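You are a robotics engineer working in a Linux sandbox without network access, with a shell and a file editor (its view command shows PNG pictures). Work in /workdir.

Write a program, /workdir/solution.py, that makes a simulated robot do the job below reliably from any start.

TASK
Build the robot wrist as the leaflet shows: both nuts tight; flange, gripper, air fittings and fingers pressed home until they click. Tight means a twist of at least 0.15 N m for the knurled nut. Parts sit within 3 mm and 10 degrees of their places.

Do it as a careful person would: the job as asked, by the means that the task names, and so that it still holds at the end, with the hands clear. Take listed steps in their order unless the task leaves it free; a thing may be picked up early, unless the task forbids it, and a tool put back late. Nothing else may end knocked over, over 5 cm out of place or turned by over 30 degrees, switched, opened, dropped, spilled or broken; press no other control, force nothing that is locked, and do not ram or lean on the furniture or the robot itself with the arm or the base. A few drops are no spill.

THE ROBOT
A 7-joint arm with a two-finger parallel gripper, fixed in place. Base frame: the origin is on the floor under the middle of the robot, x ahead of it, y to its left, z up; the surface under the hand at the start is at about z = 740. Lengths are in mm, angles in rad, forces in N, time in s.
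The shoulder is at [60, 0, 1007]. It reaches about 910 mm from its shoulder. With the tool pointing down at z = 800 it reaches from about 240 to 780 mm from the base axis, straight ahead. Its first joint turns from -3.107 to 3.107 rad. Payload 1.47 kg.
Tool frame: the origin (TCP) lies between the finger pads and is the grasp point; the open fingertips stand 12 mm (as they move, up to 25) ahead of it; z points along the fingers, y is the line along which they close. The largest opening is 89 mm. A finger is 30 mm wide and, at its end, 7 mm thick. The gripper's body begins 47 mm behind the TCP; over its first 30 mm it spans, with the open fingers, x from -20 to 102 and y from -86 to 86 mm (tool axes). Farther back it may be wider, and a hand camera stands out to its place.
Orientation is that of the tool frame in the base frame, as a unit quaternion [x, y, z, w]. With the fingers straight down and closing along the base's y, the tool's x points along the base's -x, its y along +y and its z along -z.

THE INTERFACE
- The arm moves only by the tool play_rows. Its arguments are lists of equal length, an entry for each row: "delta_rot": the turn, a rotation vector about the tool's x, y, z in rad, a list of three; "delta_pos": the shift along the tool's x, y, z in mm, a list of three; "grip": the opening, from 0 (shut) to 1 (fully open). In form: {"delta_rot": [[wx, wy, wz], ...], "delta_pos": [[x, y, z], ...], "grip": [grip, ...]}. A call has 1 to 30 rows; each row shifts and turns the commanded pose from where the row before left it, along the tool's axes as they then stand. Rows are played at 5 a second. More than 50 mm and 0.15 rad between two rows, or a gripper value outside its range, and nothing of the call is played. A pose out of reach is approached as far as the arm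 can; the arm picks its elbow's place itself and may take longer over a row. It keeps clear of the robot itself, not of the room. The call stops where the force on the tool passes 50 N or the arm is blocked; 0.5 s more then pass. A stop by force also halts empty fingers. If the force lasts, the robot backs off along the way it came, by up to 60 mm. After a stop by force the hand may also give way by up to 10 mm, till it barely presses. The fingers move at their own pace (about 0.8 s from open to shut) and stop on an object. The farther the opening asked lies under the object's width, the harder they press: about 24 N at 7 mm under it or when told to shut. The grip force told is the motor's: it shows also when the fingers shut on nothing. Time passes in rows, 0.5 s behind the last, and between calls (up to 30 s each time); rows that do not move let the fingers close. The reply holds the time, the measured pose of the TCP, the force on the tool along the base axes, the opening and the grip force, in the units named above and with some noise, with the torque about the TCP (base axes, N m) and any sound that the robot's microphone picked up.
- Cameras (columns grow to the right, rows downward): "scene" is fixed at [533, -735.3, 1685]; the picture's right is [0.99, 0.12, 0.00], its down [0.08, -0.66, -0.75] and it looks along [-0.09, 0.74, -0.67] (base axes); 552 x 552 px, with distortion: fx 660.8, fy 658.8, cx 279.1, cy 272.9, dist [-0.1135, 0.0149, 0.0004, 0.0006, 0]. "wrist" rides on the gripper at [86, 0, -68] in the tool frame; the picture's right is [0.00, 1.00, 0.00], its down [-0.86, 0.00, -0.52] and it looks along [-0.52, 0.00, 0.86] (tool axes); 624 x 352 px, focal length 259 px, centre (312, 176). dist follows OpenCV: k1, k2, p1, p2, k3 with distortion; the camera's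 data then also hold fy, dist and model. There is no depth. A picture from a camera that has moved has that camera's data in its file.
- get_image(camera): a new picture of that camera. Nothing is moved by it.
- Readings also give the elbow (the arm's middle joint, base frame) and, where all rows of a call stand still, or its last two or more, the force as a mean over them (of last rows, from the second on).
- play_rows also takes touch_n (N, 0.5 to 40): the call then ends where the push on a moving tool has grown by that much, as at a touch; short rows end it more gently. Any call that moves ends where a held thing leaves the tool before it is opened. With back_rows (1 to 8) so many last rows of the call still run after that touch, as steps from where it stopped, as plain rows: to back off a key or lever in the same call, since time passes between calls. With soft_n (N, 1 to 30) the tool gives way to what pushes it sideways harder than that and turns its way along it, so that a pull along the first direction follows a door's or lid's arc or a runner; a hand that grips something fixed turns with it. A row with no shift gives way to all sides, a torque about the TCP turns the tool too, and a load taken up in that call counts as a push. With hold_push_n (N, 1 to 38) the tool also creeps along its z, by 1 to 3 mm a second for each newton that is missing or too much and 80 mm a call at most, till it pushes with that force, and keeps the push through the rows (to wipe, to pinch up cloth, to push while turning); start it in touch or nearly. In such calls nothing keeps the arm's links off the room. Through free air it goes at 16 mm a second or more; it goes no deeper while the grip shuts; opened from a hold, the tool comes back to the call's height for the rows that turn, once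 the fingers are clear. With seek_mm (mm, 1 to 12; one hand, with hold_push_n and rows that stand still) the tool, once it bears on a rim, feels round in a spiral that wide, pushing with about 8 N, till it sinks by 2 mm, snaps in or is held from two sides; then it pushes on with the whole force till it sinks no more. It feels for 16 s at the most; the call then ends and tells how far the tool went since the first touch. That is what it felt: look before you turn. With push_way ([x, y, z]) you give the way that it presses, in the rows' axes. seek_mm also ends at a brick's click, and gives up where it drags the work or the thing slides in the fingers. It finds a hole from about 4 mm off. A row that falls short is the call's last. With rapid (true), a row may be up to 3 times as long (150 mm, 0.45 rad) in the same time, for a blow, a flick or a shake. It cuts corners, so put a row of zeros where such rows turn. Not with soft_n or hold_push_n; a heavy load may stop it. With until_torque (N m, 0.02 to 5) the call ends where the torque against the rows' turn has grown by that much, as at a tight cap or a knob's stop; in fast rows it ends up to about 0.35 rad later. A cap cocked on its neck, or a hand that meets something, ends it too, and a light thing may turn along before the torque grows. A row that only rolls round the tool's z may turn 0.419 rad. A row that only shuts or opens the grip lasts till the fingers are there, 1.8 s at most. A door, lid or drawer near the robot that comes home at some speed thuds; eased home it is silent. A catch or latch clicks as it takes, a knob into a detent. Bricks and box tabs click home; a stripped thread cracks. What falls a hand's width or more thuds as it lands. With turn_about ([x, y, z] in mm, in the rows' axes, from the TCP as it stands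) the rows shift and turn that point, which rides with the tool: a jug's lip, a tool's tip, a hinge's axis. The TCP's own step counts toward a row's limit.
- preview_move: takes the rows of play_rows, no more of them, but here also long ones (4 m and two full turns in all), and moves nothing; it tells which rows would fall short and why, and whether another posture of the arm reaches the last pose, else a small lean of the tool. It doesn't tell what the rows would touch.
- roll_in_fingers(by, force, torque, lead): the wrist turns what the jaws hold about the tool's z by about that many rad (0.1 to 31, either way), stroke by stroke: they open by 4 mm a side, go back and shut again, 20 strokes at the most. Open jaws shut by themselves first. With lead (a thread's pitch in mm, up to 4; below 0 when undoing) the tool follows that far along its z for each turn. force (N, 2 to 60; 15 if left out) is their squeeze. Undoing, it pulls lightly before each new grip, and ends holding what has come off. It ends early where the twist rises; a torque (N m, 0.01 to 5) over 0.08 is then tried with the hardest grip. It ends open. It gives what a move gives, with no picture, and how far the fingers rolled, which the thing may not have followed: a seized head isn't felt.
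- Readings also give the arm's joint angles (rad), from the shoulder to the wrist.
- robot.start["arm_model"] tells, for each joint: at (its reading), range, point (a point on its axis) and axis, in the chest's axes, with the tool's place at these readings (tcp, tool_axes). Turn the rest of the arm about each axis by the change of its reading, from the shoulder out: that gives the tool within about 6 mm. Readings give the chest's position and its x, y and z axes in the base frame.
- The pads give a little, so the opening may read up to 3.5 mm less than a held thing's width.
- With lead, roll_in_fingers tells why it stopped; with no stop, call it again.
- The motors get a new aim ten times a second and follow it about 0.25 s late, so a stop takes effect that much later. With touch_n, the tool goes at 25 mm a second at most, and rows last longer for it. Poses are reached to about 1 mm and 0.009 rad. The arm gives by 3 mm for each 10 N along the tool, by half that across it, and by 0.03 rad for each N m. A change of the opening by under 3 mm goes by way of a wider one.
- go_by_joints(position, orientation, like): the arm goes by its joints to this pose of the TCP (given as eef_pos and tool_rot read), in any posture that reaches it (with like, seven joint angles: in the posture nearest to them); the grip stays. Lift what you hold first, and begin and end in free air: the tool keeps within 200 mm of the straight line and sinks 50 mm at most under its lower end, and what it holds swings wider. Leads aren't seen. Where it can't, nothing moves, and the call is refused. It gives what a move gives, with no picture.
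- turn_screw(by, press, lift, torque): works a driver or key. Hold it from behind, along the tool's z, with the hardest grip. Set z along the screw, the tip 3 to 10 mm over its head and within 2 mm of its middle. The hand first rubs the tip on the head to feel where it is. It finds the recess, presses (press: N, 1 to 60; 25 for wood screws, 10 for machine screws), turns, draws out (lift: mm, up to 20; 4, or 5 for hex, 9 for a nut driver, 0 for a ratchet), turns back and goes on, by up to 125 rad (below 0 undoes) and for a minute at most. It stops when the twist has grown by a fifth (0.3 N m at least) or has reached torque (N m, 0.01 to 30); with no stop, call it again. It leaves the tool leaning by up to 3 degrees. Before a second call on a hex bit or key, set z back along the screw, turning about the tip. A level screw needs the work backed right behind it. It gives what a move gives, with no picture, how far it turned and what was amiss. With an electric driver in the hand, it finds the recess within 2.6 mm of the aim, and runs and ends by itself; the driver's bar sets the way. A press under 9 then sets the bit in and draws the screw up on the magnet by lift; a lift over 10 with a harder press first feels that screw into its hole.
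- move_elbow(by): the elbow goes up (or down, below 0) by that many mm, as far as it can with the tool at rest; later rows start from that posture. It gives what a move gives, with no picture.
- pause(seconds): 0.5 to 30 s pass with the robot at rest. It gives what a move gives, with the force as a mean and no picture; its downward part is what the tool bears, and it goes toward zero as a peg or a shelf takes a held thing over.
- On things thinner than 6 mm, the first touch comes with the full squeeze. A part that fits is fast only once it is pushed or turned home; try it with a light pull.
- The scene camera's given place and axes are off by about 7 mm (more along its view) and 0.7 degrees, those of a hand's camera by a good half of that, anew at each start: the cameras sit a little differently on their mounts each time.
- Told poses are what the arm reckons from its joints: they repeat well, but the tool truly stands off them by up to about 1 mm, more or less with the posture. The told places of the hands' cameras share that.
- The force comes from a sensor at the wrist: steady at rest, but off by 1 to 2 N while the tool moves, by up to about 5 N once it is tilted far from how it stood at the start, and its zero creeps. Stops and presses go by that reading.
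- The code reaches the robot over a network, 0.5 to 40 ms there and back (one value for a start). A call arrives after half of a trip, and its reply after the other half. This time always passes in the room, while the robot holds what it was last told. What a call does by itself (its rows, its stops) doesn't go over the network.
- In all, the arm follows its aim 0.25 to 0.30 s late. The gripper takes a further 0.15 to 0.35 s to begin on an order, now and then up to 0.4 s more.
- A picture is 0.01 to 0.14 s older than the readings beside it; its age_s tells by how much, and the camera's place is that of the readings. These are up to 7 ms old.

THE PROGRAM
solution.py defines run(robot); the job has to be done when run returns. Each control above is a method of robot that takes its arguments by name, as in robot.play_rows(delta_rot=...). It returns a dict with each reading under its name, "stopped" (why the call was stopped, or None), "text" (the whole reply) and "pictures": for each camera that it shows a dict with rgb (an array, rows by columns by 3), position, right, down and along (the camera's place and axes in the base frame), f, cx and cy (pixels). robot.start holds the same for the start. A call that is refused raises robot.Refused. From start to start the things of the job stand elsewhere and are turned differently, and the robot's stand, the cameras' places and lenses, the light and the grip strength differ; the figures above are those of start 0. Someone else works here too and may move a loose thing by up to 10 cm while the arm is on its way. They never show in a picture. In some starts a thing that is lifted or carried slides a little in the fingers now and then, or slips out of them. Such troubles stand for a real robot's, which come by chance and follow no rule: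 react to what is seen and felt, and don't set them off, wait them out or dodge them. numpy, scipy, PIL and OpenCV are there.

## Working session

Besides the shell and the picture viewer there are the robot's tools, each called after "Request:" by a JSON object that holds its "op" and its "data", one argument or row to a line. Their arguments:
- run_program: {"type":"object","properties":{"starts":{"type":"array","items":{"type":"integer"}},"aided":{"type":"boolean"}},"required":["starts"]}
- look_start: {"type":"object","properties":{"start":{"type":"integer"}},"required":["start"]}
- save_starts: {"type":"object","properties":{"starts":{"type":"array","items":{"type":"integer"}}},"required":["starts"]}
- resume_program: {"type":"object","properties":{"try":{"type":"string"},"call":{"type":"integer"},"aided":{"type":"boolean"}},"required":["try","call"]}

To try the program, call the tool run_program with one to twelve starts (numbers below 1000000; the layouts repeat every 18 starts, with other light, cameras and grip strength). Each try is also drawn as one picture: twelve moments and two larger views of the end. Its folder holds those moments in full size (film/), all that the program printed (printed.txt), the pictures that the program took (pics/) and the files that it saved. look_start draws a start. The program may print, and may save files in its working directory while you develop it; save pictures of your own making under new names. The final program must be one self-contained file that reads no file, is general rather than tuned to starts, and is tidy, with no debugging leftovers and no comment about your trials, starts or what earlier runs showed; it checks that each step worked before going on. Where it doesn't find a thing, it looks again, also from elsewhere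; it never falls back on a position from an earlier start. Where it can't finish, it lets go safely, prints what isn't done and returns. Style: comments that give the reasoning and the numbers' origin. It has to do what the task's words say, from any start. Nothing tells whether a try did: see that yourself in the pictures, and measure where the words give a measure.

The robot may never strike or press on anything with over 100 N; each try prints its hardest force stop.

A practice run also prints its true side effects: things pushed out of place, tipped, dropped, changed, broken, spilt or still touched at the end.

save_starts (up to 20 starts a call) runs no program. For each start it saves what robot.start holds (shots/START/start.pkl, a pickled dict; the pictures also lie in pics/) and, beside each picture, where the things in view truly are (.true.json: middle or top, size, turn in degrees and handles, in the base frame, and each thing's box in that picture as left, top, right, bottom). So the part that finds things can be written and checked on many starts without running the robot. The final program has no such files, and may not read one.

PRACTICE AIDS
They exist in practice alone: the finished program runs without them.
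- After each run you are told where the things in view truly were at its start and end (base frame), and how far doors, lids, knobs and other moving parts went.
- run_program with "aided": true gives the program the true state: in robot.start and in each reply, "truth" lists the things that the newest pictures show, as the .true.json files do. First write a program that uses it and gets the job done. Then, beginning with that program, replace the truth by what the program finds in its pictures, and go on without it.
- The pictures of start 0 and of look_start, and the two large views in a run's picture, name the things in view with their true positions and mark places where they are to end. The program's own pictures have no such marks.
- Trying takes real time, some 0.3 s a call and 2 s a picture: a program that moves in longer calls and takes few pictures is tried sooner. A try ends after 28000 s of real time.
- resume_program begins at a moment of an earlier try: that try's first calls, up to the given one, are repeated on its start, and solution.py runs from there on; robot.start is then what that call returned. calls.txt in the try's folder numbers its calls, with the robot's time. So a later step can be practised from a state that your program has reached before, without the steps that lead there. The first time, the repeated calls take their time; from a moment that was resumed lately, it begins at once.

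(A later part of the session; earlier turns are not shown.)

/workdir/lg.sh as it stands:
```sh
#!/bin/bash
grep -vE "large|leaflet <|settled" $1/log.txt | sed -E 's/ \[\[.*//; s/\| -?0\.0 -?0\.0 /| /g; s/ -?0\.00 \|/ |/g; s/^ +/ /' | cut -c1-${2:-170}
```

Request:
{"op": "run_program", "data": {
  "starts": [20,22,23,25,28,29,30,31],
  "aided": true
}}

```text
start 20: the program ran to its end; ended at 820 s after 421 calls; force stops 0; side effects: none; picture: runs/024_start20/film.png
truly, at the start (base frame, mm): wrist frame middle [506.0, 338.0, 796.0], turned 39.0 degrees; stepper motor middle [240.0, 227.0, 766.0], turned 163.0 degrees; driver board middle [407.0, 514.0, 765.0], turned -56.0 degrees; long spacer middle [156.0, 323.0, 759.0], turned -30.0 degrees; short spacer middle [292.0, 388.0, 752.0], turned -84.0 degrees; long spacer middle [189.0, 288.0, 759.0], turned -163.0 degrees; short spacer middle [244.0, 447.0, 752.0], turned 56.0 degrees; motor plate middle [637.0, 59.0, 755.0], turned -46.0 degrees; bearing plate middle [694.0, 115.0, 756.0], turned -46.0 degrees; shaft coupling middle [405.0, 265.0, 752.0], turned 156.0 degrees; output shaft middle [108.0, 424.0, 759.0], turned 151.0 degrees; ball bearing middle [445.0, 464.0, 763.0], turned -56.0 degrees; knurled nut middle [513.0, 168.0, 747.0], turned 18.0 degrees; knurled nut middle [828.0, 148.0, 747.0], turned -160.0 degrees; tool flange middle [402.0, 181.0, 749.0], turned -126.0 degrees; gripper body middle [161.0, 465.0, 755.0], turned 130.0 degrees
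truly, at the end (base frame, mm): wrist frame middle [506.0, 338.0, 796.0], turned 39.0 degrees; driver board middle [533.0, 307.0, 781.0], turned 39.0 degrees; motor plate middle [507.0, 338.0, 801.0], turned 40.0 degrees; bearing plate middle [507.0, 338.0, 832.0], turned 40.0 degrees; knurled nut middle [542.0, 368.0, 848.0], turned 42.0 degrees; knurled nut middle [471.0, 309.0, 848.0], turned -136.0 degrees; gripper body middle [506.0, 338.0, 867.0], turned 45.0 degrees; gripper finger middle [520.0, 352.0, 895.0], turned 44.0 degrees; air fitting middle [516.0, 328.0, 886.0], turned -141.0 degrees; gripper finger middle [493.0, 325.0, 895.0], turned -136.0 degrees; air fitting middle [497.0, 348.0, 886.0], turned -100.0 degrees; wrist parts holder middle [383.0, 497.0, 752.0], turned -56.0 degrees; plate rest middle [666.0, 87.0, 746.0], turned -46.0 degrees
output shaft: it doesn't stand where it stood

start 22: the program ran to its end; ended at 729 s after 372 calls; force stops 0; side effects: none; picture: runs/024_start22/film.png
truly, at the start (base frame, mm): wrist frame middle [472.0, 436.0, 796.0], turned -29.0 degrees; stepper motor middle [157.0, 575.0, 765.0], turned 114.0 degrees; driver board middle [315.0, 622.0, 765.0], turned -39.0 degrees; long spacer middle [263.0, 313.0, 759.0], turned 168.0 degrees; short spacer middle [366.0, 278.0, 752.0], turned -83.0 degrees; long spacer middle [418.0, 628.0, 759.0], turned 113.0 degrees; short spacer middle [189.0, 701.0, 752.0], turned 154.0 degrees; motor plate middle [565.0, 224.0, 755.0], turned -50.0 degrees; bearing plate middle [627.0, 274.0, 756.0], turned -50.0 degrees; shaft coupling middle [478.0, 168.0, 752.0], turned -135.0 degrees; output shaft middle [84.0, 753.0, 759.0], turned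 151.0 degrees; ball bearing middle [365.0, 586.0, 763.0], turned -39.0 degrees; knurled nut middle [433.0, 287.0, 747.0], turned 165.0 degrees; knurled nut middle [696.0, 63.0, 747.0], turned -82.0 degrees; tool flange middle [550.0, 112.0, 749.0], turned 85.0 degrees; gripper body middle [297.0, 377.0, 755.0], turned -124.0 degrees
truly, at the end (base frame, mm): wrist frame middle [471.0, 436.0, 796.0], turned -29.0 degrees; driver board middle [452.0, 400.0, 781.0], turned -29.0 degrees; motor plate middle [471.0, 436.0, 801.0], turned -28.0 degrees; bearing plate middle [472.0, 436.0, 832.0], turned -29.0 degrees; knurled nut middle [431.0, 458.0, 848.0], turned -178.0 degrees; knurled nut middle [512.0, 414.0, 848.0], turned -51.0 degrees; gripper body middle [471.0, 436.0, 867.0], turned 152.0 degrees; gripper finger middle [455.0, 445.0, 895.0], turned 150.0 degrees; air fitting middle [478.0, 448.0, 886.0], turned 174.0 degrees; gripper finger middle [488.0, 427.0, 895.0], turned -28.0 degrees; air fitting middle [465.0, 424.0, 886.0], turned -115.0 degrees; wrist parts holder middle [297.0, 601.0, 752.0], turned -40.0 degrees; plate rest middle [596.0, 249.0, 746.0], turned -50.0 degrees; wrist leaflet middle [721.0, 565.0, 873.0], turned -57.0 degrees

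start 23: the program ran to its end; ended at 1173 s after 415 calls; force stops 0; side effects: none; picture: runs/024_start23/film.png
truly, at the start (base frame, mm): wrist frame middle [360.0, 236.0, 796.0], turned 0.0 degrees; stepper motor middle [186.0, 302.0, 765.0], turned 149.0 degrees; driver board middle [315.0, 535.0, 765.0], turned -46.0 degrees; long spacer middle [194.0, 400.0, 759.0], turned 146.0 degrees; short spacer middle [220.0, 653.0, 752.0], turned 17.0 degrees; long spacer middle [175.0, 484.0, 759.0], turned 31.0 degrees; short spacer middle [270.0, 339.0, 752.0], turned -74.0 degrees; motor plate middle [657.0, 141.0, 755.0], turned -45.0 degrees; bearing plate middle [714.0, 197.0, 756.0], turned -45.0 degrees; shaft coupling middle [498.0, 412.0, 752.0], turned -142.0 degrees; output shaft middle [409.0, 612.0, 759.0], turned 120.0 degrees; ball bearing middle [361.0, 493.0, 763.0], turned -46.0 degrees; knurled nut middle [771.0, 75.0, 747.0], turned -125.0 degrees; knurled nut middle [510.0, 37.0, 747.0], turned 60.0 degrees; tool flange middle [439.0, 118.0, 749.0], turned -43.0 degrees; gripper body middle [88.0, 423.0, 755.0], turned 126.0 degrees
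truly, at the end (base frame, mm): wrist frame middle [359.0, 235.0, 796.0], turned 0.0 degrees; motor plate middle [358.0, 235.0, 801.0], turned 0.0 degrees; bearing plate middle [359.0, 235.0, 832.0], turned 0.0 degrees; knurled nut middle [313.0, 235.0, 842.0], turned -108.0 degrees; gripper body middle [359.0, 236.0, 867.0], turned -1.0 degrees; gripper finger middle [378.0, 235.0, 895.0], turned 178.0 degrees; air fitting middle [360.0, 250.0, 886.0], turned -105.0 degrees; gripper finger middle [340.0, 236.0, 895.0], turned -2.0 degrees; air fitting middle [359.0, 222.0, 886.0], turned -58.0 degrees; wrist parts holder middle [297.0, 514.0, 752.0], turned -42.0 degrees

start 25: the program ran to its end; ended at 1030 s after 582 calls; force stops 0; side effects: none; picture: runs/024_start25/film.png
truly, at the start (base frame, mm): wrist frame middle [531.0, 464.0, 796.0], turned -55.0 degrees; stepper motor middle [327.0, 317.0, 765.0], turned 43.0 degrees; driver board middle [338.0, 654.0, 765.0], turned -48.0 degrees; long spacer middle [175.0, 638.0, 759.0], turned 157.0 degrees; short spacer middle [197.0, 488.0, 752.0], turned 66.0 degrees; long spacer middle [274.0, 448.0, 759.0], turned -105.0 degrees; short spacer middle [175.0, 771.0, 752.0], turned 176.0 degrees; motor plate middle [547.0, 257.0, 755.0], turned -53.0 degrees; bearing plate middle [611.0, 306.0, 756.0], turned -53.0 degrees; shaft coupling middle [306.0, 399.0, 752.0], turned 48.0 degrees; output shaft middle [259.0, 513.0, 759.0], turned -132.0 degrees; ball bearing middle [382.0, 610.0, 763.0], turned -48.0 degrees; knurled nut middle [413.0, 279.0, 747.0], turned 137.0 degrees; knurled nut middle [581.0, 162.0, 747.0], turned 55.0 degrees; tool flange middle [493.0, 182.0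, 749.0], turned 85.0 degrees; gripper body middle [127.0, 566.0, 755.0], turned -27.0 degrees
truly, at the end (base frame, mm): wrist frame middle [530.0, 464.0, 796.0], turned -55.0 degrees; stepper motor middle [533.0, 466.0, 786.0], turned -55.0 degrees; driver board middle [497.0, 440.0, 781.0], turned -55.0 degrees; motor plate middle [530.0, 464.0, 801.0], turned 125.0 degrees; bearing plate middle [530.0, 464.0, 832.0], turned 125.0 degrees; knurled nut middle [556.0, 426.0, 848.0], turned 141.0 degrees; knurled nut middle [504.0, 502.0, 848.0], turned 75.0 degrees; gripper body middle [530.0, 464.0, 867.0], turned -56.0 degrees; gripper finger middle [541.0, 449.0, 895.0], turned -56.0 degrees; air fitting middle [541.0, 472.0, 886.0], turned -153.0 degrees; gripper finger middle [519.0, 480.0, 895.0], turned -56.0 degrees; air fitting middle [518.0, 456.0, 886.0], turned -2.0 degrees; plate rest middle [579.0, 282.0, 746.0], turned -53.0 degrees; wrist leaflet middle [640.0, 671.0, 873.0], turned -36.0 degrees; wrist parts holder middle [318.0, 636.0, 752.0], turned -49.0 degrees
stepper motor: the arm stopped on its way: it fell short
air fitting: it doesn't stand where it stood
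air fitting: it doesn't stand where it stood
gripper finger: it doesn't stand where it stood

start 28: the program ran to its end; ended at 957 s after 530 calls; force stops 0; side effects: none; picture: runs/024_start28/film.png
truly, at the start (base frame, mm): wrist frame middle [613.0, 194.0, 796.0], turned 50.0 degrees; stepper motor middle [500.0, 244.0, 765.0], turned 36.0 degrees; driver board middle [443.0, 489.0, 765.0], turned -38.0 degrees; long spacer middle [479.0, 615.0, 759.0], turned 6.0 degrees; short spacer middle [592.0, 334.0, 752.0], turned -86.0 degrees; long spacer middle [400.0, 281.0, 759.0], turned 68.0 degrees; short spacer middle [150.0, 404.0, 752.0], turned 58.0 degrees; motor plate middle [687.0, -9.0, 755.0], turned -35.0 degrees; bearing plate middle [733.0, 56.0, 756.0], turned -35.0 degrees; shaft coupling middle [489.0, 346.0, 752.0], turned -27.0 degrees; output shaft middle [226.0, 487.0, 759.0], turned -43.0 degrees; ball bearing middle [494.0, 454.0, 763.0], turned -38.0 degrees; knurled nut middle [487.0, 89.0, 747.0], turned -139.0 degrees; knurled nut middle [772.0, -114.0, 747.0], turned 4.0 degrees; tool flange middle [606.0, -51.0, 749.0], turned 70.0 degrees; gripper body middle [356.0, 357.0, 755.0], turned -149.0 degrees
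truly, at the end (base frame, mm): wrist frame middle [613.0, 194.0, 796.0], turned 50.0 degrees; driver board middle [644.0, 167.0, 781.0], turned 50.0 degrees; motor plate middle [613.0, 193.0, 801.0], turned 51.0 degrees; bearing plate middle [613.0, 194.0, 832.0], turned 50.0 degrees; knurled nut middle [584.0, 158.0, 848.0], turned -118.0 degrees; knurled nut middle [642.0, 229.0, 848.0], turned 40.0 degrees; gripper body middle [613.0, 194.0, 867.0], turned -129.0 degrees; gripper finger middle [625.0, 209.0, 895.0], turned 51.0 degrees; air fitting middle [624.0, 185.0, 886.0], turned 148.0 degrees; gripper finger middle [601.0, 179.0, 895.0], turned 51.0 degrees; air fitting middle [602.0, 203.0, 886.0], turned -150.0 degrees; plate rest middle [710.0, 24.0, 746.0], turned -35.0 degrees; wrist parts holder middle [425.0, 466.0, 752.0], turned -38.0 degrees
stepper motor: it doesn't stand where it stood
output shaft: it doesn't stand where it stood
air fitting: it doesn't stand where it stood

start 29: the program ran to its end; ended at 913 s after 478 calls; force stops 0; side effects: none; picture: runs/024_start29/film.png
truly, at the start (base frame, mm): wrist frame middle [477.0, 165.0, 796.0], turned 150.0 degrees; stepper motor middle [237.0, 595.0, 765.0], turned 137.0 degrees; driver board middle [362.0, 506.0, 765.0], turned -44.0 degrees; long spacer middle [399.0, 331.0, 759.0], turned -147.0 degrees; short spacer middle [466.0, 424.0, 752.0], turned -61.0 degrees; long spacer middle [303.0, 233.0, 759.0], turned -5.0 degrees; short spacer middle [376.0, 235.0, 752.0], turned 47.0 degrees; motor plate middle [679.0, 85.0, 755.0], turned -49.0 degrees; bearing plate middle [739.0, 138.0, 756.0], turned -49.0 degrees; shaft coupling middle [750.0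, -63.0, 752.0], turned -115.0 degrees; output shaft middle [260.0, 441.0, 759.0], turned 173.0 degrees; ball bearing middle [409.0, 465.0, 763.0], turned -44.0 degrees; knurled nut middle [622.0, 263.0, 747.0], turned 92.0 degrees; knurled nut middle [631.0, -66.0, 747.0], turned -123.0 degrees; tool flange middle [529.0, -28.0, 749.0], turned 2.0 degrees; gripper body middle [76.0, 530.0, 755.0], turned -144.0 degrees
truly, at the end (base frame, mm): wrist frame middle [466.0, 168.0, 796.0], turned 150.0 degrees; stepper motor middle [465.0, 166.0, 785.0], turned 150.0 degrees; long spacer middle [506.0, 146.0, 779.0], turned -65.0 degrees; short spacer middle [506.0, 146.0, 816.0], turned -58.0 degrees; motor plate middle [466.0, 168.0, 801.0], turned -30.0 degrees; bearing plate middle [467.0, 168.0, 832.0], turned -30.0 degrees; knurled nut middle [506.0, 145.0, 848.0], turned 139.0 degrees; knurled nut middle [426.0, 191.0, 848.0], turned -92.0 degrees; gripper body middle [467.0, 169.0, 867.0], turned 151.0 degrees; gripper finger middle [450.0, 178.0, 895.0], turned 150.0 degrees; air fitting middle [474.0, 181.0, 886.0], turned 54.0 degrees; gripper finger middle [483.0, 159.0, 895.0], turned 151.0 degrees; air fitting middle [460.0, 156.0, 886.0], turned 91.0 degrees; wrist parts holder middle [343.0, 486.0, 752.0], turned -45.0 degrees; plate rest middle [709.0, 111.0, 746.0], turned -49.0 degrees
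motor plate: the arm stopped on its way: stopped in row 7: the held thing left the tool; the commanded pose is now the measured one
knurled nut: it stops 6 mm over its seat

start 30: the program ran to its end; ended at 1548 s after 640 calls; force stops 0; side effects: none; picture: runs/024_start30/film.png
truly, at the start (base frame, mm): wrist frame middle [429.0, 323.0, 796.0], turned 158.0 degrees; stepper motor middle [527.0, 433.0, 765.0], turned 173.0 degrees; driver board middle [301.0, 587.0, 765.0], turned -50.0 degrees; long spacer middle [393.0, 178.0, 759.0], turned -39.0 degrees; short spacer middle [244.0, 474.0, 752.0], turned 34.0 degrees; long spacer middle [27.0, 609.0, 759.0], turned -44.0 degrees; short spacer middle [336.0, 418.0, 752.0], turned -97.0 degrees; motor plate middle [660.0, 263.0, 755.0], turned -40.0 degrees; bearing plate middle [712.0, 325.0, 756.0], turned -40.0 degrees; shaft coupling middle [437.0, 138.0, 752.0], turned 77.0 degrees; output shaft middle [84.0, 480.0, 759.0], turned 81.0 degrees; ball bearing middle [343.0, 542.0, 763.0], turned -50.0 degrees; knurled nut middle [534.0, 226.0, 747.0], turned 84.0 degrees; knurled nut middle [586.0, -27.0, 747.0], turned -68.0 degrees; tool flange middle [642.0, 15.0, 749.0], turned -26.0 degrees; gripper body middle [235.0, 344.0, 755.0], turned 42.0 degrees
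truly, at the end (base frame, mm): wrist frame middle [428.0, 322.0, 796.0], turned 158.0 degrees; stepper motor middle [426.0, 319.0, 785.0], turned 159.0 degrees; motor plate middle [428.0, 321.0, 801.0], turned -22.0 degrees; bearing plate middle [427.0, 322.0, 832.0], turned -22.0 degrees; knurled nut middle [385.0, 339.0, 842.0], turned 93.0 degrees; gripper body middle [428.0, 322.0, 867.0], turned -20.0 degrees; gripper finger middle [446.0, 315.0, 895.0], turned -21.0 degrees; air fitting middle [433.0, 335.0, 886.0], turned -148.0 degrees; gripper finger middle [410.0, 329.0, 895.0], turned 159.0 degrees; air fitting middle [423.0, 309.0, 886.0], turned 157.0 degrees; wrist parts holder middle [279.0, 569.0, 752.0], turned -51.0 degrees; plate rest middle [686.0, 294.0, 746.0], turned -40.0 degrees
output shaft: it stops 8 mm over its seat
short spacer: the fingers shut to 0.0 mm
gripper finger: it doesn't stand where it stood
gripper finger: it is not where it was

start 31: the program ran to its end; ended at 989 s after 566 calls; force stops 0; side effects: none; picture: runs/024_start31/film.png
truly, at the start (base frame, mm): wrist frame middle [477.0, 237.0, 796.0], turned -45.0 degrees; stepper motor middle [542.0, -15.0, 765.0], turned 87.0 degrees; driver board middle [363.0, 480.0, 765.0], turned -40.0 degrees; long spacer middle [339.0, 327.0, 759.0], turned -150.0 degrees; short spacer middle [413.0, 165.0, 752.0], turned -115.0 degrees; long spacer middle [275.0, 614.0, 759.0], turned -73.0 degrees; short spacer middle [308.0, 274.0, 752.0], turned 5.0 degrees; motor plate middle [606.0, 82.0, 755.0], turned -31.0 degrees; bearing plate middle [648.0, 150.0, 756.0], turned -31.0 degrees; shaft coupling middle [583.0, 282.0, 752.0], turned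 165.0 degrees; output shaft middle [179.0, 317.0, 759.0], turned -157.0 degrees; ball bearing middle [413.0, 444.0, 763.0], turned -40.0 degrees; knurled nut middle [741.0, 181.0, 747.0], turned 100.0 degrees; knurled nut middle [626.0, -49.0, 747.0], turned 78.0 degrees; tool flange middle [331.0, 220.0, 749.0], turned 136.0 degrees; gripper body middle [78.0, 515.0, 755.0], turned -111.0 degrees
truly, at the end (base frame, mm): wrist frame middle [475.0, 235.0, 796.0], turned -46.0 degrees; stepper motor middle [479.0, 237.0, 785.0], turned -46.0 degrees; driver board middle [446.0, 206.0, 781.0], turned -46.0 degrees; motor plate middle [475.0, 235.0, 801.0], turned -46.0 degrees; bearing plate middle [476.0, 234.0, 832.0], turned -46.0 degrees; knurled nut middle [443.0, 268.0, 848.0], turned 124.0 degrees; gripper body middle [476.0, 234.0, 867.0], turned 135.0 degrees; gripper finger middle [463.0, 248.0, 895.0], turned -46.0 degrees; air fitting middle [486.0, 244.0, 886.0], turned 47.0 degrees; gripper finger middle [489.0, 221.0, 895.0], turned 133.0 degrees; air fitting middle [466.0, 224.0, 886.0], turned 35.0 degrees; wrist parts holder middle [346.0, 458.0, 752.0], turned -37.0 degrees; wrist leaflet middle [629.0, 450.0, 873.0], turned -47.0 degrees; plate rest middle [627.0, 116.0, 746.0], turned -31.0 degrees
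output shaft: it doesn't stand where it stood
air fitting: it doesn't stand where it stood
gripper finger: it doesn't stand where it stood
gripper finger: it doesn't stand where it stood
```

```bash
cd /workdir; for n in 20 22 23 25 28 29 30 31; do echo "== $n"; grep -E "TROUBLE|STOCK|examined|  true|END|FAILED|REFUSED|heard.*(thud|pop)|roll [0-9]+\.[0-9]+ \[|pressed|stopped [0-9]" runs/024_start$n/log.txt | sed -E 's/\| -?0\.0 -?0\.0 /| /g; s/^ +/ /' | cut -c1-210; done
```

```text
== 20
STOCK missing [] strays [] moved [] least 0.34 cpu 23
TROUBLE output shaft it doesn't stand where it stood <134.10 365.40 815.80 | 99.0 150.3 -0.2> 333.10
STOCK missing [] strays [] moved [('output shaft', 0, array([111., 424.]))] least 0.30 cpu 35
 examined output shaft stance 0 <108.77 425.47 740.00 | 67.5> moved 2.55 ['3443/0.72', '1661/0.33']
 true output shaft [-1.66  0.15 19.  ] yaw 151.00 tilt 0
 pressed [0.26 0.1  0.01] 0
END latched 6 t 815.50
== 22
STOCK missing [] strays [] moved [] least 0.38 cpu 22
 pressed [ 0.74  0.67 -0.31] 0
 pressed [ 0.17  0.32 -0.39] 0
 pressed [ 0.22 -0.18  0.16] 0
END latched 6 t 724.70
== 23
STOCK missing [] strays [] moved [] least 0.48 cpu 26
 pressed [ 0.58  0.26 -0.11] 0
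 pressed [ 0.43  0.07 -0.19] 0
 roll 655.50 [ 0.46  0.03 -2.93] 32.90 {'fingers rolled': 18.326, 'strokes': 7}
 roll 716.00 [-0.34 -0.67 -5.63] 32.90 {'fingers rolled': 15.708, 'strokes': 6}
 roll 759.70 [-0.04 -0.17 -5.93] 32.90 {'stopped': 'the twist at the wrist rose to the torque asked for', 'fingers rolled': 3.595, 'strokes': 5}
 pressed [0.06 0.03 0.16] 0
 roll 872.90 [-0.44 -0.57 -3.13] 32.90 {'fingers rolled': 18.85, 'strokes': 7}
 roll 933.30 [-1.24 -1.87 -4.63] 32.40 {'fingers rolled': 15.708, 'strokes': 6}
 roll 966.90 [-0.64 -0.97 -5.73] 32.90 {'stopped': 'the twist at the wrist rose to the torque asked for', 'fingers rolled': 3.176, 'strokes': 4}
 pressed [-0.14 -0.27  0.26] 0
END latched 6 t 1168.90
== 25
STOCK missing [] strays [] moved [] least 0.49 cpu 23
TROUBLE stepper motor the arm stopped on its way: it fell short <530.90 467.00 821.70 | -160.1 81.1 0.5> 137.90
STOCK missing [] strays [] moved [('stepper motor', 0, array([436., 377.]))] least 0.61 cpu 39
 examined stepper motor stance 0 <437.25 371.81 740.00 | -44.6> moved 5.53 ['28031/0.64', '26810/0.58', '26828/0.58', '26553/0.57']
 true stepper motor [-5.26  0.7  26.  ] yaw 45.00 tilt 0
 pressed [ 0.2   0.54 -0.59] 0
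TROUBLE air fitting it doesn't stand where it stood <303.90 371.50 808.70 | 158.2 85.4 0.0> 738.80
STOCK missing [] strays [] moved [('air fitting', 0, array([338., 426.]))] least 0.29 cpu 61
TROUBLE air fitting it doesn't stand where it stood <327.00 311.50 798.70 | -163.3 -75.4 0.2> 784.40
STOCK missing [] strays [] moved [('air fitting', 0, array([368., 363.])), ('air fitting', 0, array([338., 426.]))] least 0.27 cpu 66
 examined air fitting stance 0 <369.40 362.30 740.00 | 0.0> moved 1.34 ['2108/0.73', '1209/0.40', '1829/0.65']
 examined air fitting stance 0 <339.54 426.46 740.00 | 0.0> moved 1.20 ['1998/0.77', '1209/0.42', '1737/0.66']
TROUBLE gripper finger it doesn't stand where it stood <184.50 415.00 819.70 | -180.0 -0.2 0.4> 908.60
STOCK missing [] strays [] moved [('gripper finger', 0, array([252., 414.]))] least 0.32 cpu 74
 examined gripper finger stance 0 <252.11 415.31 740.00 | 17.1> moved 1.80 ['6929/0.78', '2735/0.27', '2836/0.30', '6390/0.69']
END latched 6 t 1026.20
== 28
STOCK missing [] strays [] moved [] least 0.52 cpu 26
TROUBLE stepper motor it doesn't stand where it stood <563.70 235.60 828.70 | -76.1 -163.0 -0.0> 100.50
STOCK missing [] strays [] moved [('stepper motor', 0, array([440., 314.]))] least 0.63 cpu 41
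 examined stepper motor stance 0 <439.07 312.85 740.00 | -56.5> moved 1.70 ['25791/0.56', '24734/0.54', '24747/0.53', '24613/0.53']
 true stepper motor [-2.93 -0.54 26.  ] yaw 35.00 tilt 0
 pressed [ 0.4  -0.5   0.29] 0
TROUBLE output shaft it doesn't stand where it stood <181.60 445.40 816.10 | -168.5 -62.7 -0.0> 420.70
STOCK missing [] strays [] moved [('output shaft', 0, array([231., 486.]))] least 0.25 cpu 62
 examined output shaft stance 0 <226.13 488.06 740.00 | 67.5> moved 5.13 ['3626/0.74', '1761/0.36']
 true output shaft [-1.03 -0.28 19.  ] yaw -43.00 tilt 0
 pressed [0.41 0.31 0.31] 0
TROUBLE air fitting it doesn't stand where it stood <183.10 303.00 799.20 | -149.1 -100.6 -0.2> 780.00
STOCK missing [] strays [] moved [('air fitting', 2, array([205., 366.]))] least 0.31 cpu 75
 examined air fitting stance 0 <208.07 364.03 740.00 | 0.0> moved 3.50 ['2078/0.71', '1324/0.43', '1876/0.67']
END latched 6 t 952.90
== 29
STOCK missing [] strays [] moved [] least 0.49 cpu 26
 [stopped 128] stopped in row 7: the held thing left the tool; the commanded pose is now the measured one
TROUBLE motor plate the arm stopped on its way: stopped in row 7: the held thing left the tool; the commanded pose is now the measured one <660.30 167.00 804.50 | -167.8 64.9 -0.0> 258.90
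STOCK missing [] strays [] moved [] least 0.70 cpu 36
 pressed [-0.11  0.16 -0.89] 0
TROUBLE knurled nut it stops 6 mm over its seat <440.20 189.00 875.30 | -175.1 -39.7 -0.7> 597.70
STOCK missing [] strays [] moved [('knurled nut', 0, array([374., 292.]))] least 0.78 cpu 48
 examined knurled nut stance 0 <372.54 291.16 740.00 | 0.0> moved 1.90 ['4357/0.66', '4010/0.62']
 true knurled nut [1.46 0.84 7.  ] yaw 154.00 tilt 0
END latched 6 t 909.00
== 30
STOCK missing [] strays [] moved [] least 0.41 cpu 22
TROUBLE output shaft it stops 8 mm over its seat <432.00 323.00 862.70 | -176.9 -32.0 -0.0> 376.60
STOCK missing [] strays [] moved [('output shaft', 0, array([444., 447.]))] least 0.63 cpu 37
 examined output shaft stance 0 <444.24 447.02 740.00 | 33.7> moved 0.00 ['3098/0.75', '1660/0.35']
 true output shaft [-0.21  0.12 19.  ] yaw 45.00 tilt 0
TROUBLE short spacer the fingers shut to 0.0 mm <335.40 417.00 769.60 | -179.9 5.4 0.2> 522.50
STOCK missing [] strays [] moved [('short spacer', 0, array([299., 361.]))] least 0.55 cpu 50
 examined short spacer stance 0 <299.21 360.70 740.00 | 0.0> moved 0.60 ['4683/0.70', '3558/0.51']
 true short spacer [-0.21 -0.7  12.  ] yaw -98.00 tilt 0
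 pressed [-0.29  0.21 -0.19] 0
 roll 776.00 [-0.37 -0.66 -2.63] 32.80 {'fingers rolled': 18.326, 'strokes': 7}
 roll 837.00 [-0.27 -0.76 -4.33] 33.30 {'fingers rolled': 15.533, 'strokes': 6}
 roll 881.40 [-0.67 -0.36 -4.23] 33.60 {'stopped': 'the twist at the wrist rose to the torque asked for', 'fingers rolled': 4.032, 'strokes': 5}
 pressed [ 0.53 -0.06  0.06] 0
 roll 989.60 [ 0.69 -0.54 -2.33] 32.80 {'fingers rolled': 18.5, 'strokes': 7}
 roll 1050.00 [ 0.39 -0.34 -4.33] 32.80 {'fingers rolled': 15.708, 'strokes': 6}
 roll 1121.30 [ 0.19 -0.94 -4.33] 33.90 {'fingers rolled': 8.343, 'strokes': 8}
 roll 1139.20 [ 0.39 -0.94 -4.23] 32.80 {'stopped': 'the twist at the wrist rose to the torque asked for', 'fingers rolled': 1.012, 'strokes': 2}
 pressed [0.39 0.26 0.16] 0
TROUBLE gripper finger it doesn't stand where it stood <522.00 510.20 821.00 | -99.7 -145.6 -3.4> 1330.60
STOCK missing [] strays [] moved [('gripper finger', 2, array([508., 581.]))] least 0.29 cpu 64
 examined gripper finger stance 2 <500.63 556.19 740.00 | -68.8> moved 26.21 ['2565/0.16', '4492/0.31', '4733/0.34', '2637/0.17']
 true gripper finger [0.47 3.43 6.  ] yaw 111.00 tilt 88
TROUBLE gripper finger it is not where it was <436.10 593.00 816.80 | -42.2 171.2 1.6> 1384.30
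STOCK missing [] strays [] moved [('gripper finger', 1, array([505., 556.]))] least 0.67 cpu 73
 examined gripper finger stance 1 <504.41 556.54 740.00 | -67.3> moved 0.85 ['2209/0.14', '6776/0.53', '6672/0.49', '2458/0.16']
 true gripper finger [-0.59 -0.2   6.  ] yaw 111.00 tilt 88
 examined gripper finger stance 1 <457.51 514.15 740.00 | -146.4> moved 0.85 ['3779/0.34', '6493/0.55', '5037/0.51', '4014/0.33']
 true gripper finger [-0.33  0.4   6.  ] yaw 34.00 tilt 88
 examined gripper finger stance 0 <378.87 461.36 740.00 | 51.4> moved 0.85 ['5365/0.80', '2525/0.27', '2245/0.29', '5039/0.71']
END latched 6 t 1544.20
== 31
STOCK missing [] strays [] moved [] least 0.52 cpu 26
 pressed [ 1.19  1.06 -0.11] 0
TROUBLE output shaft it doesn't stand where it stood <173.40 251.70 815.50 | 133.6 120.6 -0.4> 334.40
STOCK missing [] strays [] moved [('output shaft', 0, array([178., 317.]))] least 0.24 cpu 37
 examined output shaft stance 0 <179.04 316.44 740.00 | 33.7> moved 0.85 ['3579/0.73', '1752/0.36']
 true output shaft [ 0.28  0.49 19.  ] yaw -157.00 tilt 0
 pressed [0.34 0.1  0.01] 0
TROUBLE air fitting it doesn't stand where it stood <331.50 82.30 799.20 | 178.0 26.1 0.0> 694.90
STOCK missing [] strays [] moved [('air fitting', 0, array([395., 101.]))] least 0.30 cpu 50
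 examined air fitting stance 0 <394.82 101.26 740.00 | 0.0> moved 0.60 ['2028/0.76', '1353/0.47', '1807/0.68']
TROUBLE gripper finger it doesn't stand where it stood <34.50 360.10 819.90 | -173.8 -46.8 0.2> 809.40
STOCK missing [] strays [] moved [('gripper finger', 1, array([ 79., 398.]))] least 0.16 cpu 57
TROUBLE gripper finger it doesn't stand where it stood <434.10 302.40 820.00 | -127.1 -127.1 -0.2> 853.50
STOCK missing [] strays [] moved [('gripper finger', 0, array([ 90., 395.])), ('gripper finger', 0, array([434., 369.]))] least 0.29 cpu 63
 examined gripper finger stance 0 <91.23 395.42 740.00 | 25.7> moved 1.20 ['6944/0.77', '2713/0.27', '2940/0.31', '6392/0.67']
 examined gripper finger stance 0 <433.34 369.51 740.00 | 94.3> moved 0.85 ['7315/0.78', '2917/0.28', '2865/0.31', '6725/0.69']
END latched 6 t 985.20
```

```bash
cd /workdir && cat > st.py <<'E'
import pickle,sys,numpy as np
for f in sys.argv[1:]:
    st=pickle.load(open(f,'rb'))['job']
    print(f,[(t[2],t[3][:2,3].round().astype(int).tolist()) for t in st['loose'][1] if t[2] in('air fitting','gripper finger','output shaft')])
E
python3 st.py runs/024_start{25,28,30,31}/state01.pkl runs/024_start{25,28,30,31}/state15.pkl; for n in 20 28 31; do ./lg.sh runs/024_start$n | grep -A6 "^STEP 6" | head -12; done; ./lg.sh runs/024_start25 | grep -A16 "^STEP 0";  ./lg.sh runs/024_start25 | grep -A50 "^STEP 15"
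```

```text
runs/024_start25/state01.pkl [('gripper finger', [251, 415]), ('gripper finger', [245, 548]), ('air fitting', [338, 426]), ('air fitting', [369, 362]), ('output shaft', [260, 513])]
runs/024_start28/state01.pkl [('gripper finger', [622, 362]), ('gripper finger', [379, 248]), ('air fitting', [209, 364]), ('output shaft', [230, 488]), ('air fitting', [325, 206])]
runs/024_start30/state01.pkl [('gripper finger', [93, 529]), ('air fitting', [133, 585]), ('air fitting', [252, 707]), ('output shaft', [85, 481]), ('gripper finger', [495, 574])]
runs/024_start31/state01.pkl [('gripper finger', [93, 395]), ('air fitting', [126, 444]), ('gripper finger', [434, 369]), ('air fitting', [395, 101]), ('output shaft', [180, 316])]
runs/024_start25/state15.pkl [('gripper finger', [252, 415]), ('gripper finger', [245, 548]), ('air fitting', [340, 426]), ('air fitting', [369, 362])]
runs/024_start28/state15.pkl [('gripper finger', [622, 362]), ('gripper finger', [379, 248]), ('air fitting', [208, 364]), ('air fitting', [325, 206])]
runs/024_start30/state15.pkl [('gripper finger', [91, 529]), ('air fitting', [252, 707]), ('air fitting', [133, 585]), ('gripper finger', [498, 574])]
runs/024_start31/state15.pkl [('air fitting', [395, 101]), ('gripper finger', [434, 369]), ('air fitting', [125, 442]), ('gripper finger', [90, 395])]
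STEP 6 output shaft call 156 t 318.70
 seen <-1.67 0.74 | -27.0> 0.76
 seen <-1.42 0.39 | -2.7> 0.65
TROUBLE output shaft it doesn't stand where it stood <134.10 365.40 815.80 | 99.0 150.3 -0.2> 333.10
STOCK missing [] strays [] moved [('output shaft', 0, array([111., 424.]))] least 0.30 cpu 35
 route 6 [76 71]
 route 8 [76 62 71]
STEP 6 output shaft call 217 t 413.50
 seen <-2.22 1.14 | 1.4> 0.66
TROUBLE output shaft it doesn't stand where it stood <181.60 445.40 816.10 | -168.5 -62.7 -0.0> 420.70
STOCK missing [] strays [] moved [('output shaft', 0, array([231., 486.]))] least 0.25 cpu 62
 route 6 [76 48]
 route 8 [76 45 71]
 examined output shaft stance 0 <226.13 488.06 740.00 | 67.5> moved 5.13 ['3626/0.74', '1761/0.36']
STEP 6 output shaft call 163 t 327.20
 seen <0.09 1.91 | -9.7> 0.66
TROUBLE output shaft it doesn't stand where it stood <173.40 251.70 815.50 | 133.6 120.6 -0.4> 334.40
STOCK missing [] strays [] moved [('output shaft', 0, array([178., 317.]))] least 0.24 cpu 37
 route 6 [76 71]
 route 8 [76 45 71]
 examined output shaft stance 0 <179.04 316.44 740.00 | 33.7> moved 0.85 ['3579/0.73', '1752/0.36']
STEP 0 stepper motor call 0 t 0.00
mount [1.23 3.01 3.63] [ 0.33  0.14 -0.01] 0.92
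STOCK missing [] strays [] moved [] least 0.49 cpu 23
 route 4 [89 89]
 route 6 [89 45]
 seen <0.89 -0.15 | 2.9> 0.74
 plug [0.26 0.02 0.27  nan]
 seen <-0.54 -0.09 | 0.0> 0.84
 grip: lean 0.00 -0.00 roll 6.47 gape 16.00 room 36.87
 route 4 [89 81]
 gripped 41.60 28.00 [-0.01 -0.41 -0.11] <-0.05 -0.32 0.22 | -0.0 0.1 0.1>
 landing 6.76 100.07
 route 20 [ 58  79  79  58  88 150 171]
 frame <-0.18 0.02 | 0.0> 0.99
 touch [ 0.07 -0.1   7.  ] [-0.7 -0.5 -1.2]
 push 8 {'seek_mm': 2.5} [ 1.07 -2.17  4.76] {'the tool went since the first touch': [0.4, 0.8, 0.3]}
 now [0.14 0.16 7.21]
STEP 15 air fitting call 376 t 731.50
 seen <-0.64 -0.25 | 0.0> 0.60
TROUBLE air fitting it doesn't stand where it stood <303.90 371.50 808.70 | 158.2 85.4 0.0> 738.80
STOCK missing [] strays [] moved [('air fitting', 0, array([338., 426.]))] least 0.29 cpu 61
 seen <-0.50 0.83 | 0.0> 0.65
TROUBLE air fitting it doesn't stand where it stood <327.00 311.50 798.70 | -163.3 -75.4 0.2> 784.40
STOCK missing [] strays [] moved [('air fitting', 0, array([368., 363.])), ('air fitting', 0, array([338., 426.]))] least 0.27 cpu 66
 route 6 [59 54]
 route 8 [75 54 54]
 examined air fitting stance 0 <369.40 362.30 740.00 | 0.0> moved 1.34 ['2108/0.73', '1209/0.40', '1829/0.65']
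 seen <-0.19 -0.08 | -0.0> 0.65
 grip: lean 0.00 -0.00 roll 0.00 gape 16.00 room 34.05
 route 5 [59 66]
 gripped 12.00 28.10 [0.06 0.1  0.35] <0.51 0.46 0.04 | -0.1 -0.0 -0.2>
 landing 13.90 -24.14
 route 11 [ 54 115 136 195]
 frame <0.08 -0.10 | -0.1> 1.00
 [heard 473] snap
 touch [0.79 0.08 0.2 ] [0.  0.  0.1]
 frame <-0.31 -0.33 | 0.0> 1.00
 fitted <0.73 0.60 | 0.0> 0.75 latched 3
 truth []
STEP 16 air fitting call 477 t 862.60
 route 6 [75 75]
 route 8 [69 33 54]
 examined air fitting stance 0 <339.54 426.46 740.00 | 0.0> moved 1.20 ['1998/0.77', '1209/0.42', '1737/0.66']
 seen <0.06 -0.35 | -0.0> 0.66
 grip: lean 0.00 -0.00 roll 0.00 gape 16.00 room 33.46
 route 5 [75 66]
 gripped 12.00 28.10 [-0.07  0.28  0.38] <-0.45 0.06 0.14 | 0.0 0.2 -0.1>
 landing 14.47 -15.80
 route 10 [ 54  69 129 208]
 frame <-0.27 0.33 | -0.1> 1.00
 [heard 496] snap
 touch [ 0.03 -0.31  0.3 ] [-0.8 -0.2  4.3]
 frame <0.22 0.25 | 0.3> 1.00
 fitted <0.49 -0.44 | 0.0> 0.68 latched 4
 truth []
STEP 17 gripper finger call 500 t 901.60
 seen <0.60 -0.14 | 18.0> 0.66
TROUBLE gripper finger it doesn't stand where it stood <184.50 415.00 819.70 | -180.0 -0.2 0.4> 908.60
STOCK missing [] strays [] moved [('gripper finger', 0, array([252., 414.]))] least 0.32 cpu 74
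 seen <-0.15 -0.35 | -6.0> 0.80
 grip: lean 0.00 -0.00 roll 77.37 gape 16.00 room 38.34
 route 5 [80 87]
 gripped 18.00 28.30 [-0.04  0.11  0.2 ] <-0.15 -0.09 -0.25 | -0.2 -0.1 -0.2>
 landing 10.20 -80.85
 route 33 [ 71  71  71  71  71  71  71  78 115 165 203]
 frame <-0.96 -0.11 | 0.0> 0.96
 touch [ 0.82 -0.16  5.4 ] [-0.4 -0.2  0.1]
 [heard 552] snap
```

```bash
cd /workdir && ./lg.sh runs/024_start29 | grep -A24 "^STEP 4";  ./lg.sh runs/024_start29 | grep -A36 "^STEP 12"; ./lg.sh runs/024_start30 | grep -A44 "^STEP 6"; ./lg.sh runs/024_start30 | grep -A50 "^STEP 17"
```

```text
STEP 4 motor plate call 120 t 244.20
 seen <-1.61 1.37 | 2.0> 0.89
 grip: lean 0.00 -0.00 roll 56.45 gape 16.00 room 8.55
 route 2 [59]
 gripped 52.00 28.20 [-0.75 -0.15  0.56] <0.38 0.40 0.18 | 0.1 -0.0 0.2>
 landing 23.74 51.09
 route 16 [ 62  64  62  57  75 156]
 [stopped 128] stopped in row 7: the held thing left the tool; the commanded pose is now the measured one
TROUBLE motor plate the arm stopped on its way: stopped in row 7: the held thing left the tool; the commanded pose is now the measured one <660.30 167.00 804.50 | -167.8 
STOCK missing [] strays [] moved [] least 0.70 cpu 36
 seen <0.07 0.64 | -0.3> 0.87
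 grip: lean 0.00 -0.00 roll 58.81 gape 16.00 room 6.10
 route 2 [59]
 gripped 52.00 27.70 [-0.66 -0.43  0.55] <-0.09 -0.33 -0.12 | 0.0 0.1 0.0>
 landing 23.76 51.10
 route 16 [ 62  64  62  57  75 156]
 frame <-0.64 0.75 | 0.0> 0.89
 touch [0.18 0.32 0.5 ] [-0.6 -0.3  0.9]
 frame <0.26 -0.38 | 0.0> 0.97
 fitted <-0.70 -0.32 | 0.0> 0.87 latched 0
 truth
STEP 5 shaft coupling call 180 t 333.40
 seen <-1.07 0.14 | 4.2> 1.00
 grip: lean 0.00 -0.00 roll -75.00 gape 16.00 room 50.00
 route 5 [62 69]
STEP 12 knurled nut call 351 t 674.20
 route 6 [97 45]
 route 8 [ 51  43 128]
 examined knurled nut stance 0 <372.54 291.16 740.00 | 0.0> moved 1.90 ['4357/0.66', '4010/0.62']
 true knurled nut [1.46 0.84 7.  ] yaw 154.00 tilt 0
 seen <0.54 0.32 | -0.0> 0.93
 grip: lean 0.00 -0.00 roll 0.00 gape 16.00 room 22.78
 route 5 [97 60]
 gripped 21.60 28.20 [-0.28 -0.49  1.08] <0.30 -0.16 -0.07 | 0.0 -0.1 0.0>
 landing 4.42 -9.96
 route 12 [ 84 136 162 162]
 frame <0.48 0.30 | 0.1> 0.95
 touch [ 0.38 -0.48 -0.1 ] [ 0.1 -0.7  1.3]
 frame <0.12 -0.05 | 0.0> 0.95
 fitted <-0.09 -0.12 | 0.0> 0.52 latched 0
 truth
STEP 13 tool flange call 374 t 714.20
 seen <-1.44 0.12 | -72.8> 0.94
 seen <-0.06 -0.58 | 0.0> 0.95
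 grip: lean 0.00 -0.00 roll -30.00 gape 16.00 room 50.00
 route 4 [55 59]
 gripped 40.00 28.30 [-0.2  -0.45  1.09] <-0.48 0.22 0.23 | -0.1 0.1 0.1>
 landing 4.77 28.19
 route 14 [ 46  46  64 111 160]
 frame <-0.52 0.04 | -0.0> 0.99
 [heard 389] snap
 touch [ 0.48  0.31 -0.3 ] [-1.3 -0.9  5.2]
 frame <0.33 -0.28 | -0.0> 1.00
 fitted <-0.21 -0.24 | 0.5> 0.63 latched 1
 truth
STEP 14 gripper body call 393 t 751.10
 seen <-1.01 -1.32 | 0.3> 0.95
 grip: lean 0.00 -0.00 roll 51.96 gape 16.00 room 50.00
 route 4 [70 70]
 gripped 46.00 27.20 [-0.14 -0.33  1.01] <0.32 0.21 -0.35 | -0.1 -0.0 -0.2>
 landing 5.19 51.86
 route 29 [ 50  50  50  50  50  50  50  56 137 169]
STEP 6 output shaft call 154 t 288.30
 seen <-0.77 -0.79 | 37.4> 0.76
 grip: lean 0.00 -0.00 roll 0.00 gape 16.00 room 24.06
 route 5 [76 83]
 gripped 9.60 21.20 [-0.38  0.2  -0.05] <0.26 -0.06 0.26 | -0.1 -0.1 0.2>
 landing 5.66 13.97
 route 21 [ 61  61  61  91  91  86 130]
 frame <0.08 0.29 | -0.1> 1.00
 touch [-0.02  0.03  9.7 ] [-0.5  0.3  0.4]
 push 8 {'seek_mm': 2.5} [-0.36 -0.85  7.49] {'the tool went since the first touch': [-0.3, 2.5, -0.6]}
 now [0.4  2.85 8.6 ]
 touch [0.49 0.26 8.2 ] [-0.4  0.5  0.4]
 push 8 {'seek_mm': 2.5} [-0.53 -0.42  7.57] {'the tool went since the first touch': [0.3, 0.5, 0.1]}
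 now [0.87 1.09 8.1 ]
 touch [0.6  0.32 8.2 ] [-0.2  0.2  0.6]
 push 8 {'seek_mm': 2.5} [-0.86 -1.06  7.67] {'the tool went since the first touch': [1.8, -1.0, 0.2]}
 now [2.92 0.3  8.4 ]
TROUBLE output shaft it stops 8 mm over its seat <432.00 323.00 862.70 | -176.9 -32.0 -0.0> 376.60
 route 8 [144 123  61]
 touch [ 0.11 -0.33 -1.3 ] [-0.4  0.2  2. ]
STOCK missing [] strays [] moved [('output shaft', 0, array([444., 447.]))] least 0.63 cpu 37
 route 6 [116  71]
 route 8 [96 45 71]
 examined output shaft stance 0 <444.24 447.02 740.00 | 33.7> moved 0.00 ['3098/0.75', '1660/0.35']
 true output shaft [-0.21  0.12 19.  ] yaw 45.00 tilt 0
 seen <-0.49 0.07 | 1.6> 0.66
 grip: lean 0.00 -0.00 roll -30.00 gape 16.00 room 36.99
 route 5 [109  83]
 gripped 9.60 20.70 [-0.43  0.1  -0.14] <-0.27 -0.35 0.56 | 0.0 0.2 0.2>
 landing 5.92 19.76
 route 12 [ 61  94 137 174]
 frame <0.21 0.01 | 0.0> 0.99
 touch [ 0.29 -0.12  8.8 ] [-0.2  0.   0.1]
 push 8 {'seek_mm': 2.5} [-0.84 -0.95  4.31] {'stopped': 'stopped in row 5: it sank and bears again, or is held from two sides; ', 'the tool went since the first touch': 
 now [-0.01 -0.32 -0.1 ]
 frame <-0.31 0.46 | 0.1> 0.98
 fitted <0.63 0.61 | 11.3> 0.79 latched 0
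 truth
STEP 7 short spacer call 236 t 471.80
 seen <-1.24 -0.12 | 0.0> 0.99
 grip: lean 0.00 -0.00 roll 30.00 gape 16.00 room 23.35
 route 5 [62 68]
 gripped 17.90 20.70 [-0.24  0.22 -0.17] <-0.23 -0.18 -0.45 | -0.3 0.0 0.2>
 landing 7.42 -0.19
 route 13 [ 49  49  79  83 160]
STEP 17 gripper finger call 480 t 1282.50
 seen <1.18 -0.58 | 4.6> 0.83
 grip: lean 0.00 -0.00 roll 51.95 gape 16.00 room 50.00
 route 5 [80 87]
 gripped 17.90 21.20 [-0.32  0.1   0.19] <0.10 0.07 -0.15 | -0.1 -0.0 -0.2>
 landing 10.09 63.17
 route 20 [ 70  70  70  70  70 125 197]
 frame <-0.49 0.34 | -0.2> 1.00
 touch [-0.05  0.15  6.  ] [-0.6  0.1  0.4]
 [heard 492] snap
 push 8 {'seek_mm': 2.5} [-1.7  -0.16  4.76] {'stopped': 'stopped in row 5: it sank and bears again, or is held from two sides; ', 'the tool went since the first touch': 
 now [0.15 0.75 0.3 ]
 frame <0.18 -0.56 | -0.0> 1.00
 fitted <0.44 -0.24 | -0.6> 0.78 latched 5
 truth []
STEP 18 gripper finger call 496 t 1313.60
 seen <0.76 0.47 | -8.7> 0.71
 seen <-0.41 -0.43 | 2.0> 0.65
TROUBLE gripper finger it doesn't stand where it stood <522.00 510.20 821.00 | -99.7 -145.6 -3.4> 1330.60
STOCK missing [] strays [] moved [('gripper finger', 2, array([508., 581.]))] least 0.29 cpu 64
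 route 6 [101  51]
 route 8 [77 34 50]
 examined gripper finger stance 2 <500.63 556.19 740.00 | -68.8> moved 26.21 ['2565/0.16', '4492/0.31', '4733/0.34', '2637/0.17']
 true gripper finger [0.47 3.43 6.  ] yaw 111.00 tilt 88
TROUBLE gripper finger it is not where it was <436.10 593.00 816.80 | -42.2 171.2 1.6> 1384.30
STOCK missing [] strays [] moved [('gripper finger', 1, array([505., 556.]))] least 0.67 cpu 73
 route 6 [83 45]
 route 8 [60 33 33]
 examined gripper finger stance 1 <504.41 556.54 740.00 | -67.3> moved 0.85 ['2209/0.14', '6776/0.53', '6672/0.49', '2458/0.16']
 true gripper finger [-0.59 -0.2   6.  ] yaw 111.00 tilt 88
 grip: lean 0.00 -0.00 roll -151.36 gape 16.00 room 13.26
 route 5 [60 54]
 ground [ 0.09 -0.04 -4.42] [0.1 0.6 0.5]
 gripped 42.40 20.80 [ 0.1  -0.39  2.17] <-0.62 -0.30 1.82 | 0.1 -0.3 -0.2>
 route 17 [55 44 44 44 44 45]
 touch [0.43 0.19 0.1 ] [0.  0.5 0.6]
 route 6 [50 45]
 route 8 [62 33 45]
 examined gripper finger stance 1 <457.51 514.15 740.00 | -146.4> moved 0.85 ['3779/0.34', '6493/0.55', '5037/0.51', '4014/0.33']
 true gripper finger [-0.33  0.4   6.  ] yaw 34.00 tilt 88
 grip: lean 60.00 -0.00 roll 19.17 gape 16.00 room 13.98
 route 13 [50 60 61 60 57]
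 ground [ 0.35  0.07 -1.41] [-0.9  0.1  1.6]
 gripped 17.90 21.00 [-0.84  0.13  0.86] <0.05 0.47 0.51 | 0.0 -0.1 0.1>
 route 19 [46 53 60 64 65 63 58]
 touch [1.16 0.36 0.34] [-0.8  0.   1.6]
 route 6 [159  97]
 route 8 [150  73 124]
 examined gripper finger stance 0 <378.87 461.36 740.00 | 51.4> moved 0.85 ['5365/0.80', '2525/0.27', '2245/0.29', '5039/0.71']
 seen <0.12 -0.66 | 4.6> 0.73
 grip: lean 0.00 -0.00 roll -0.77 gape 16.00 room 31.50
```

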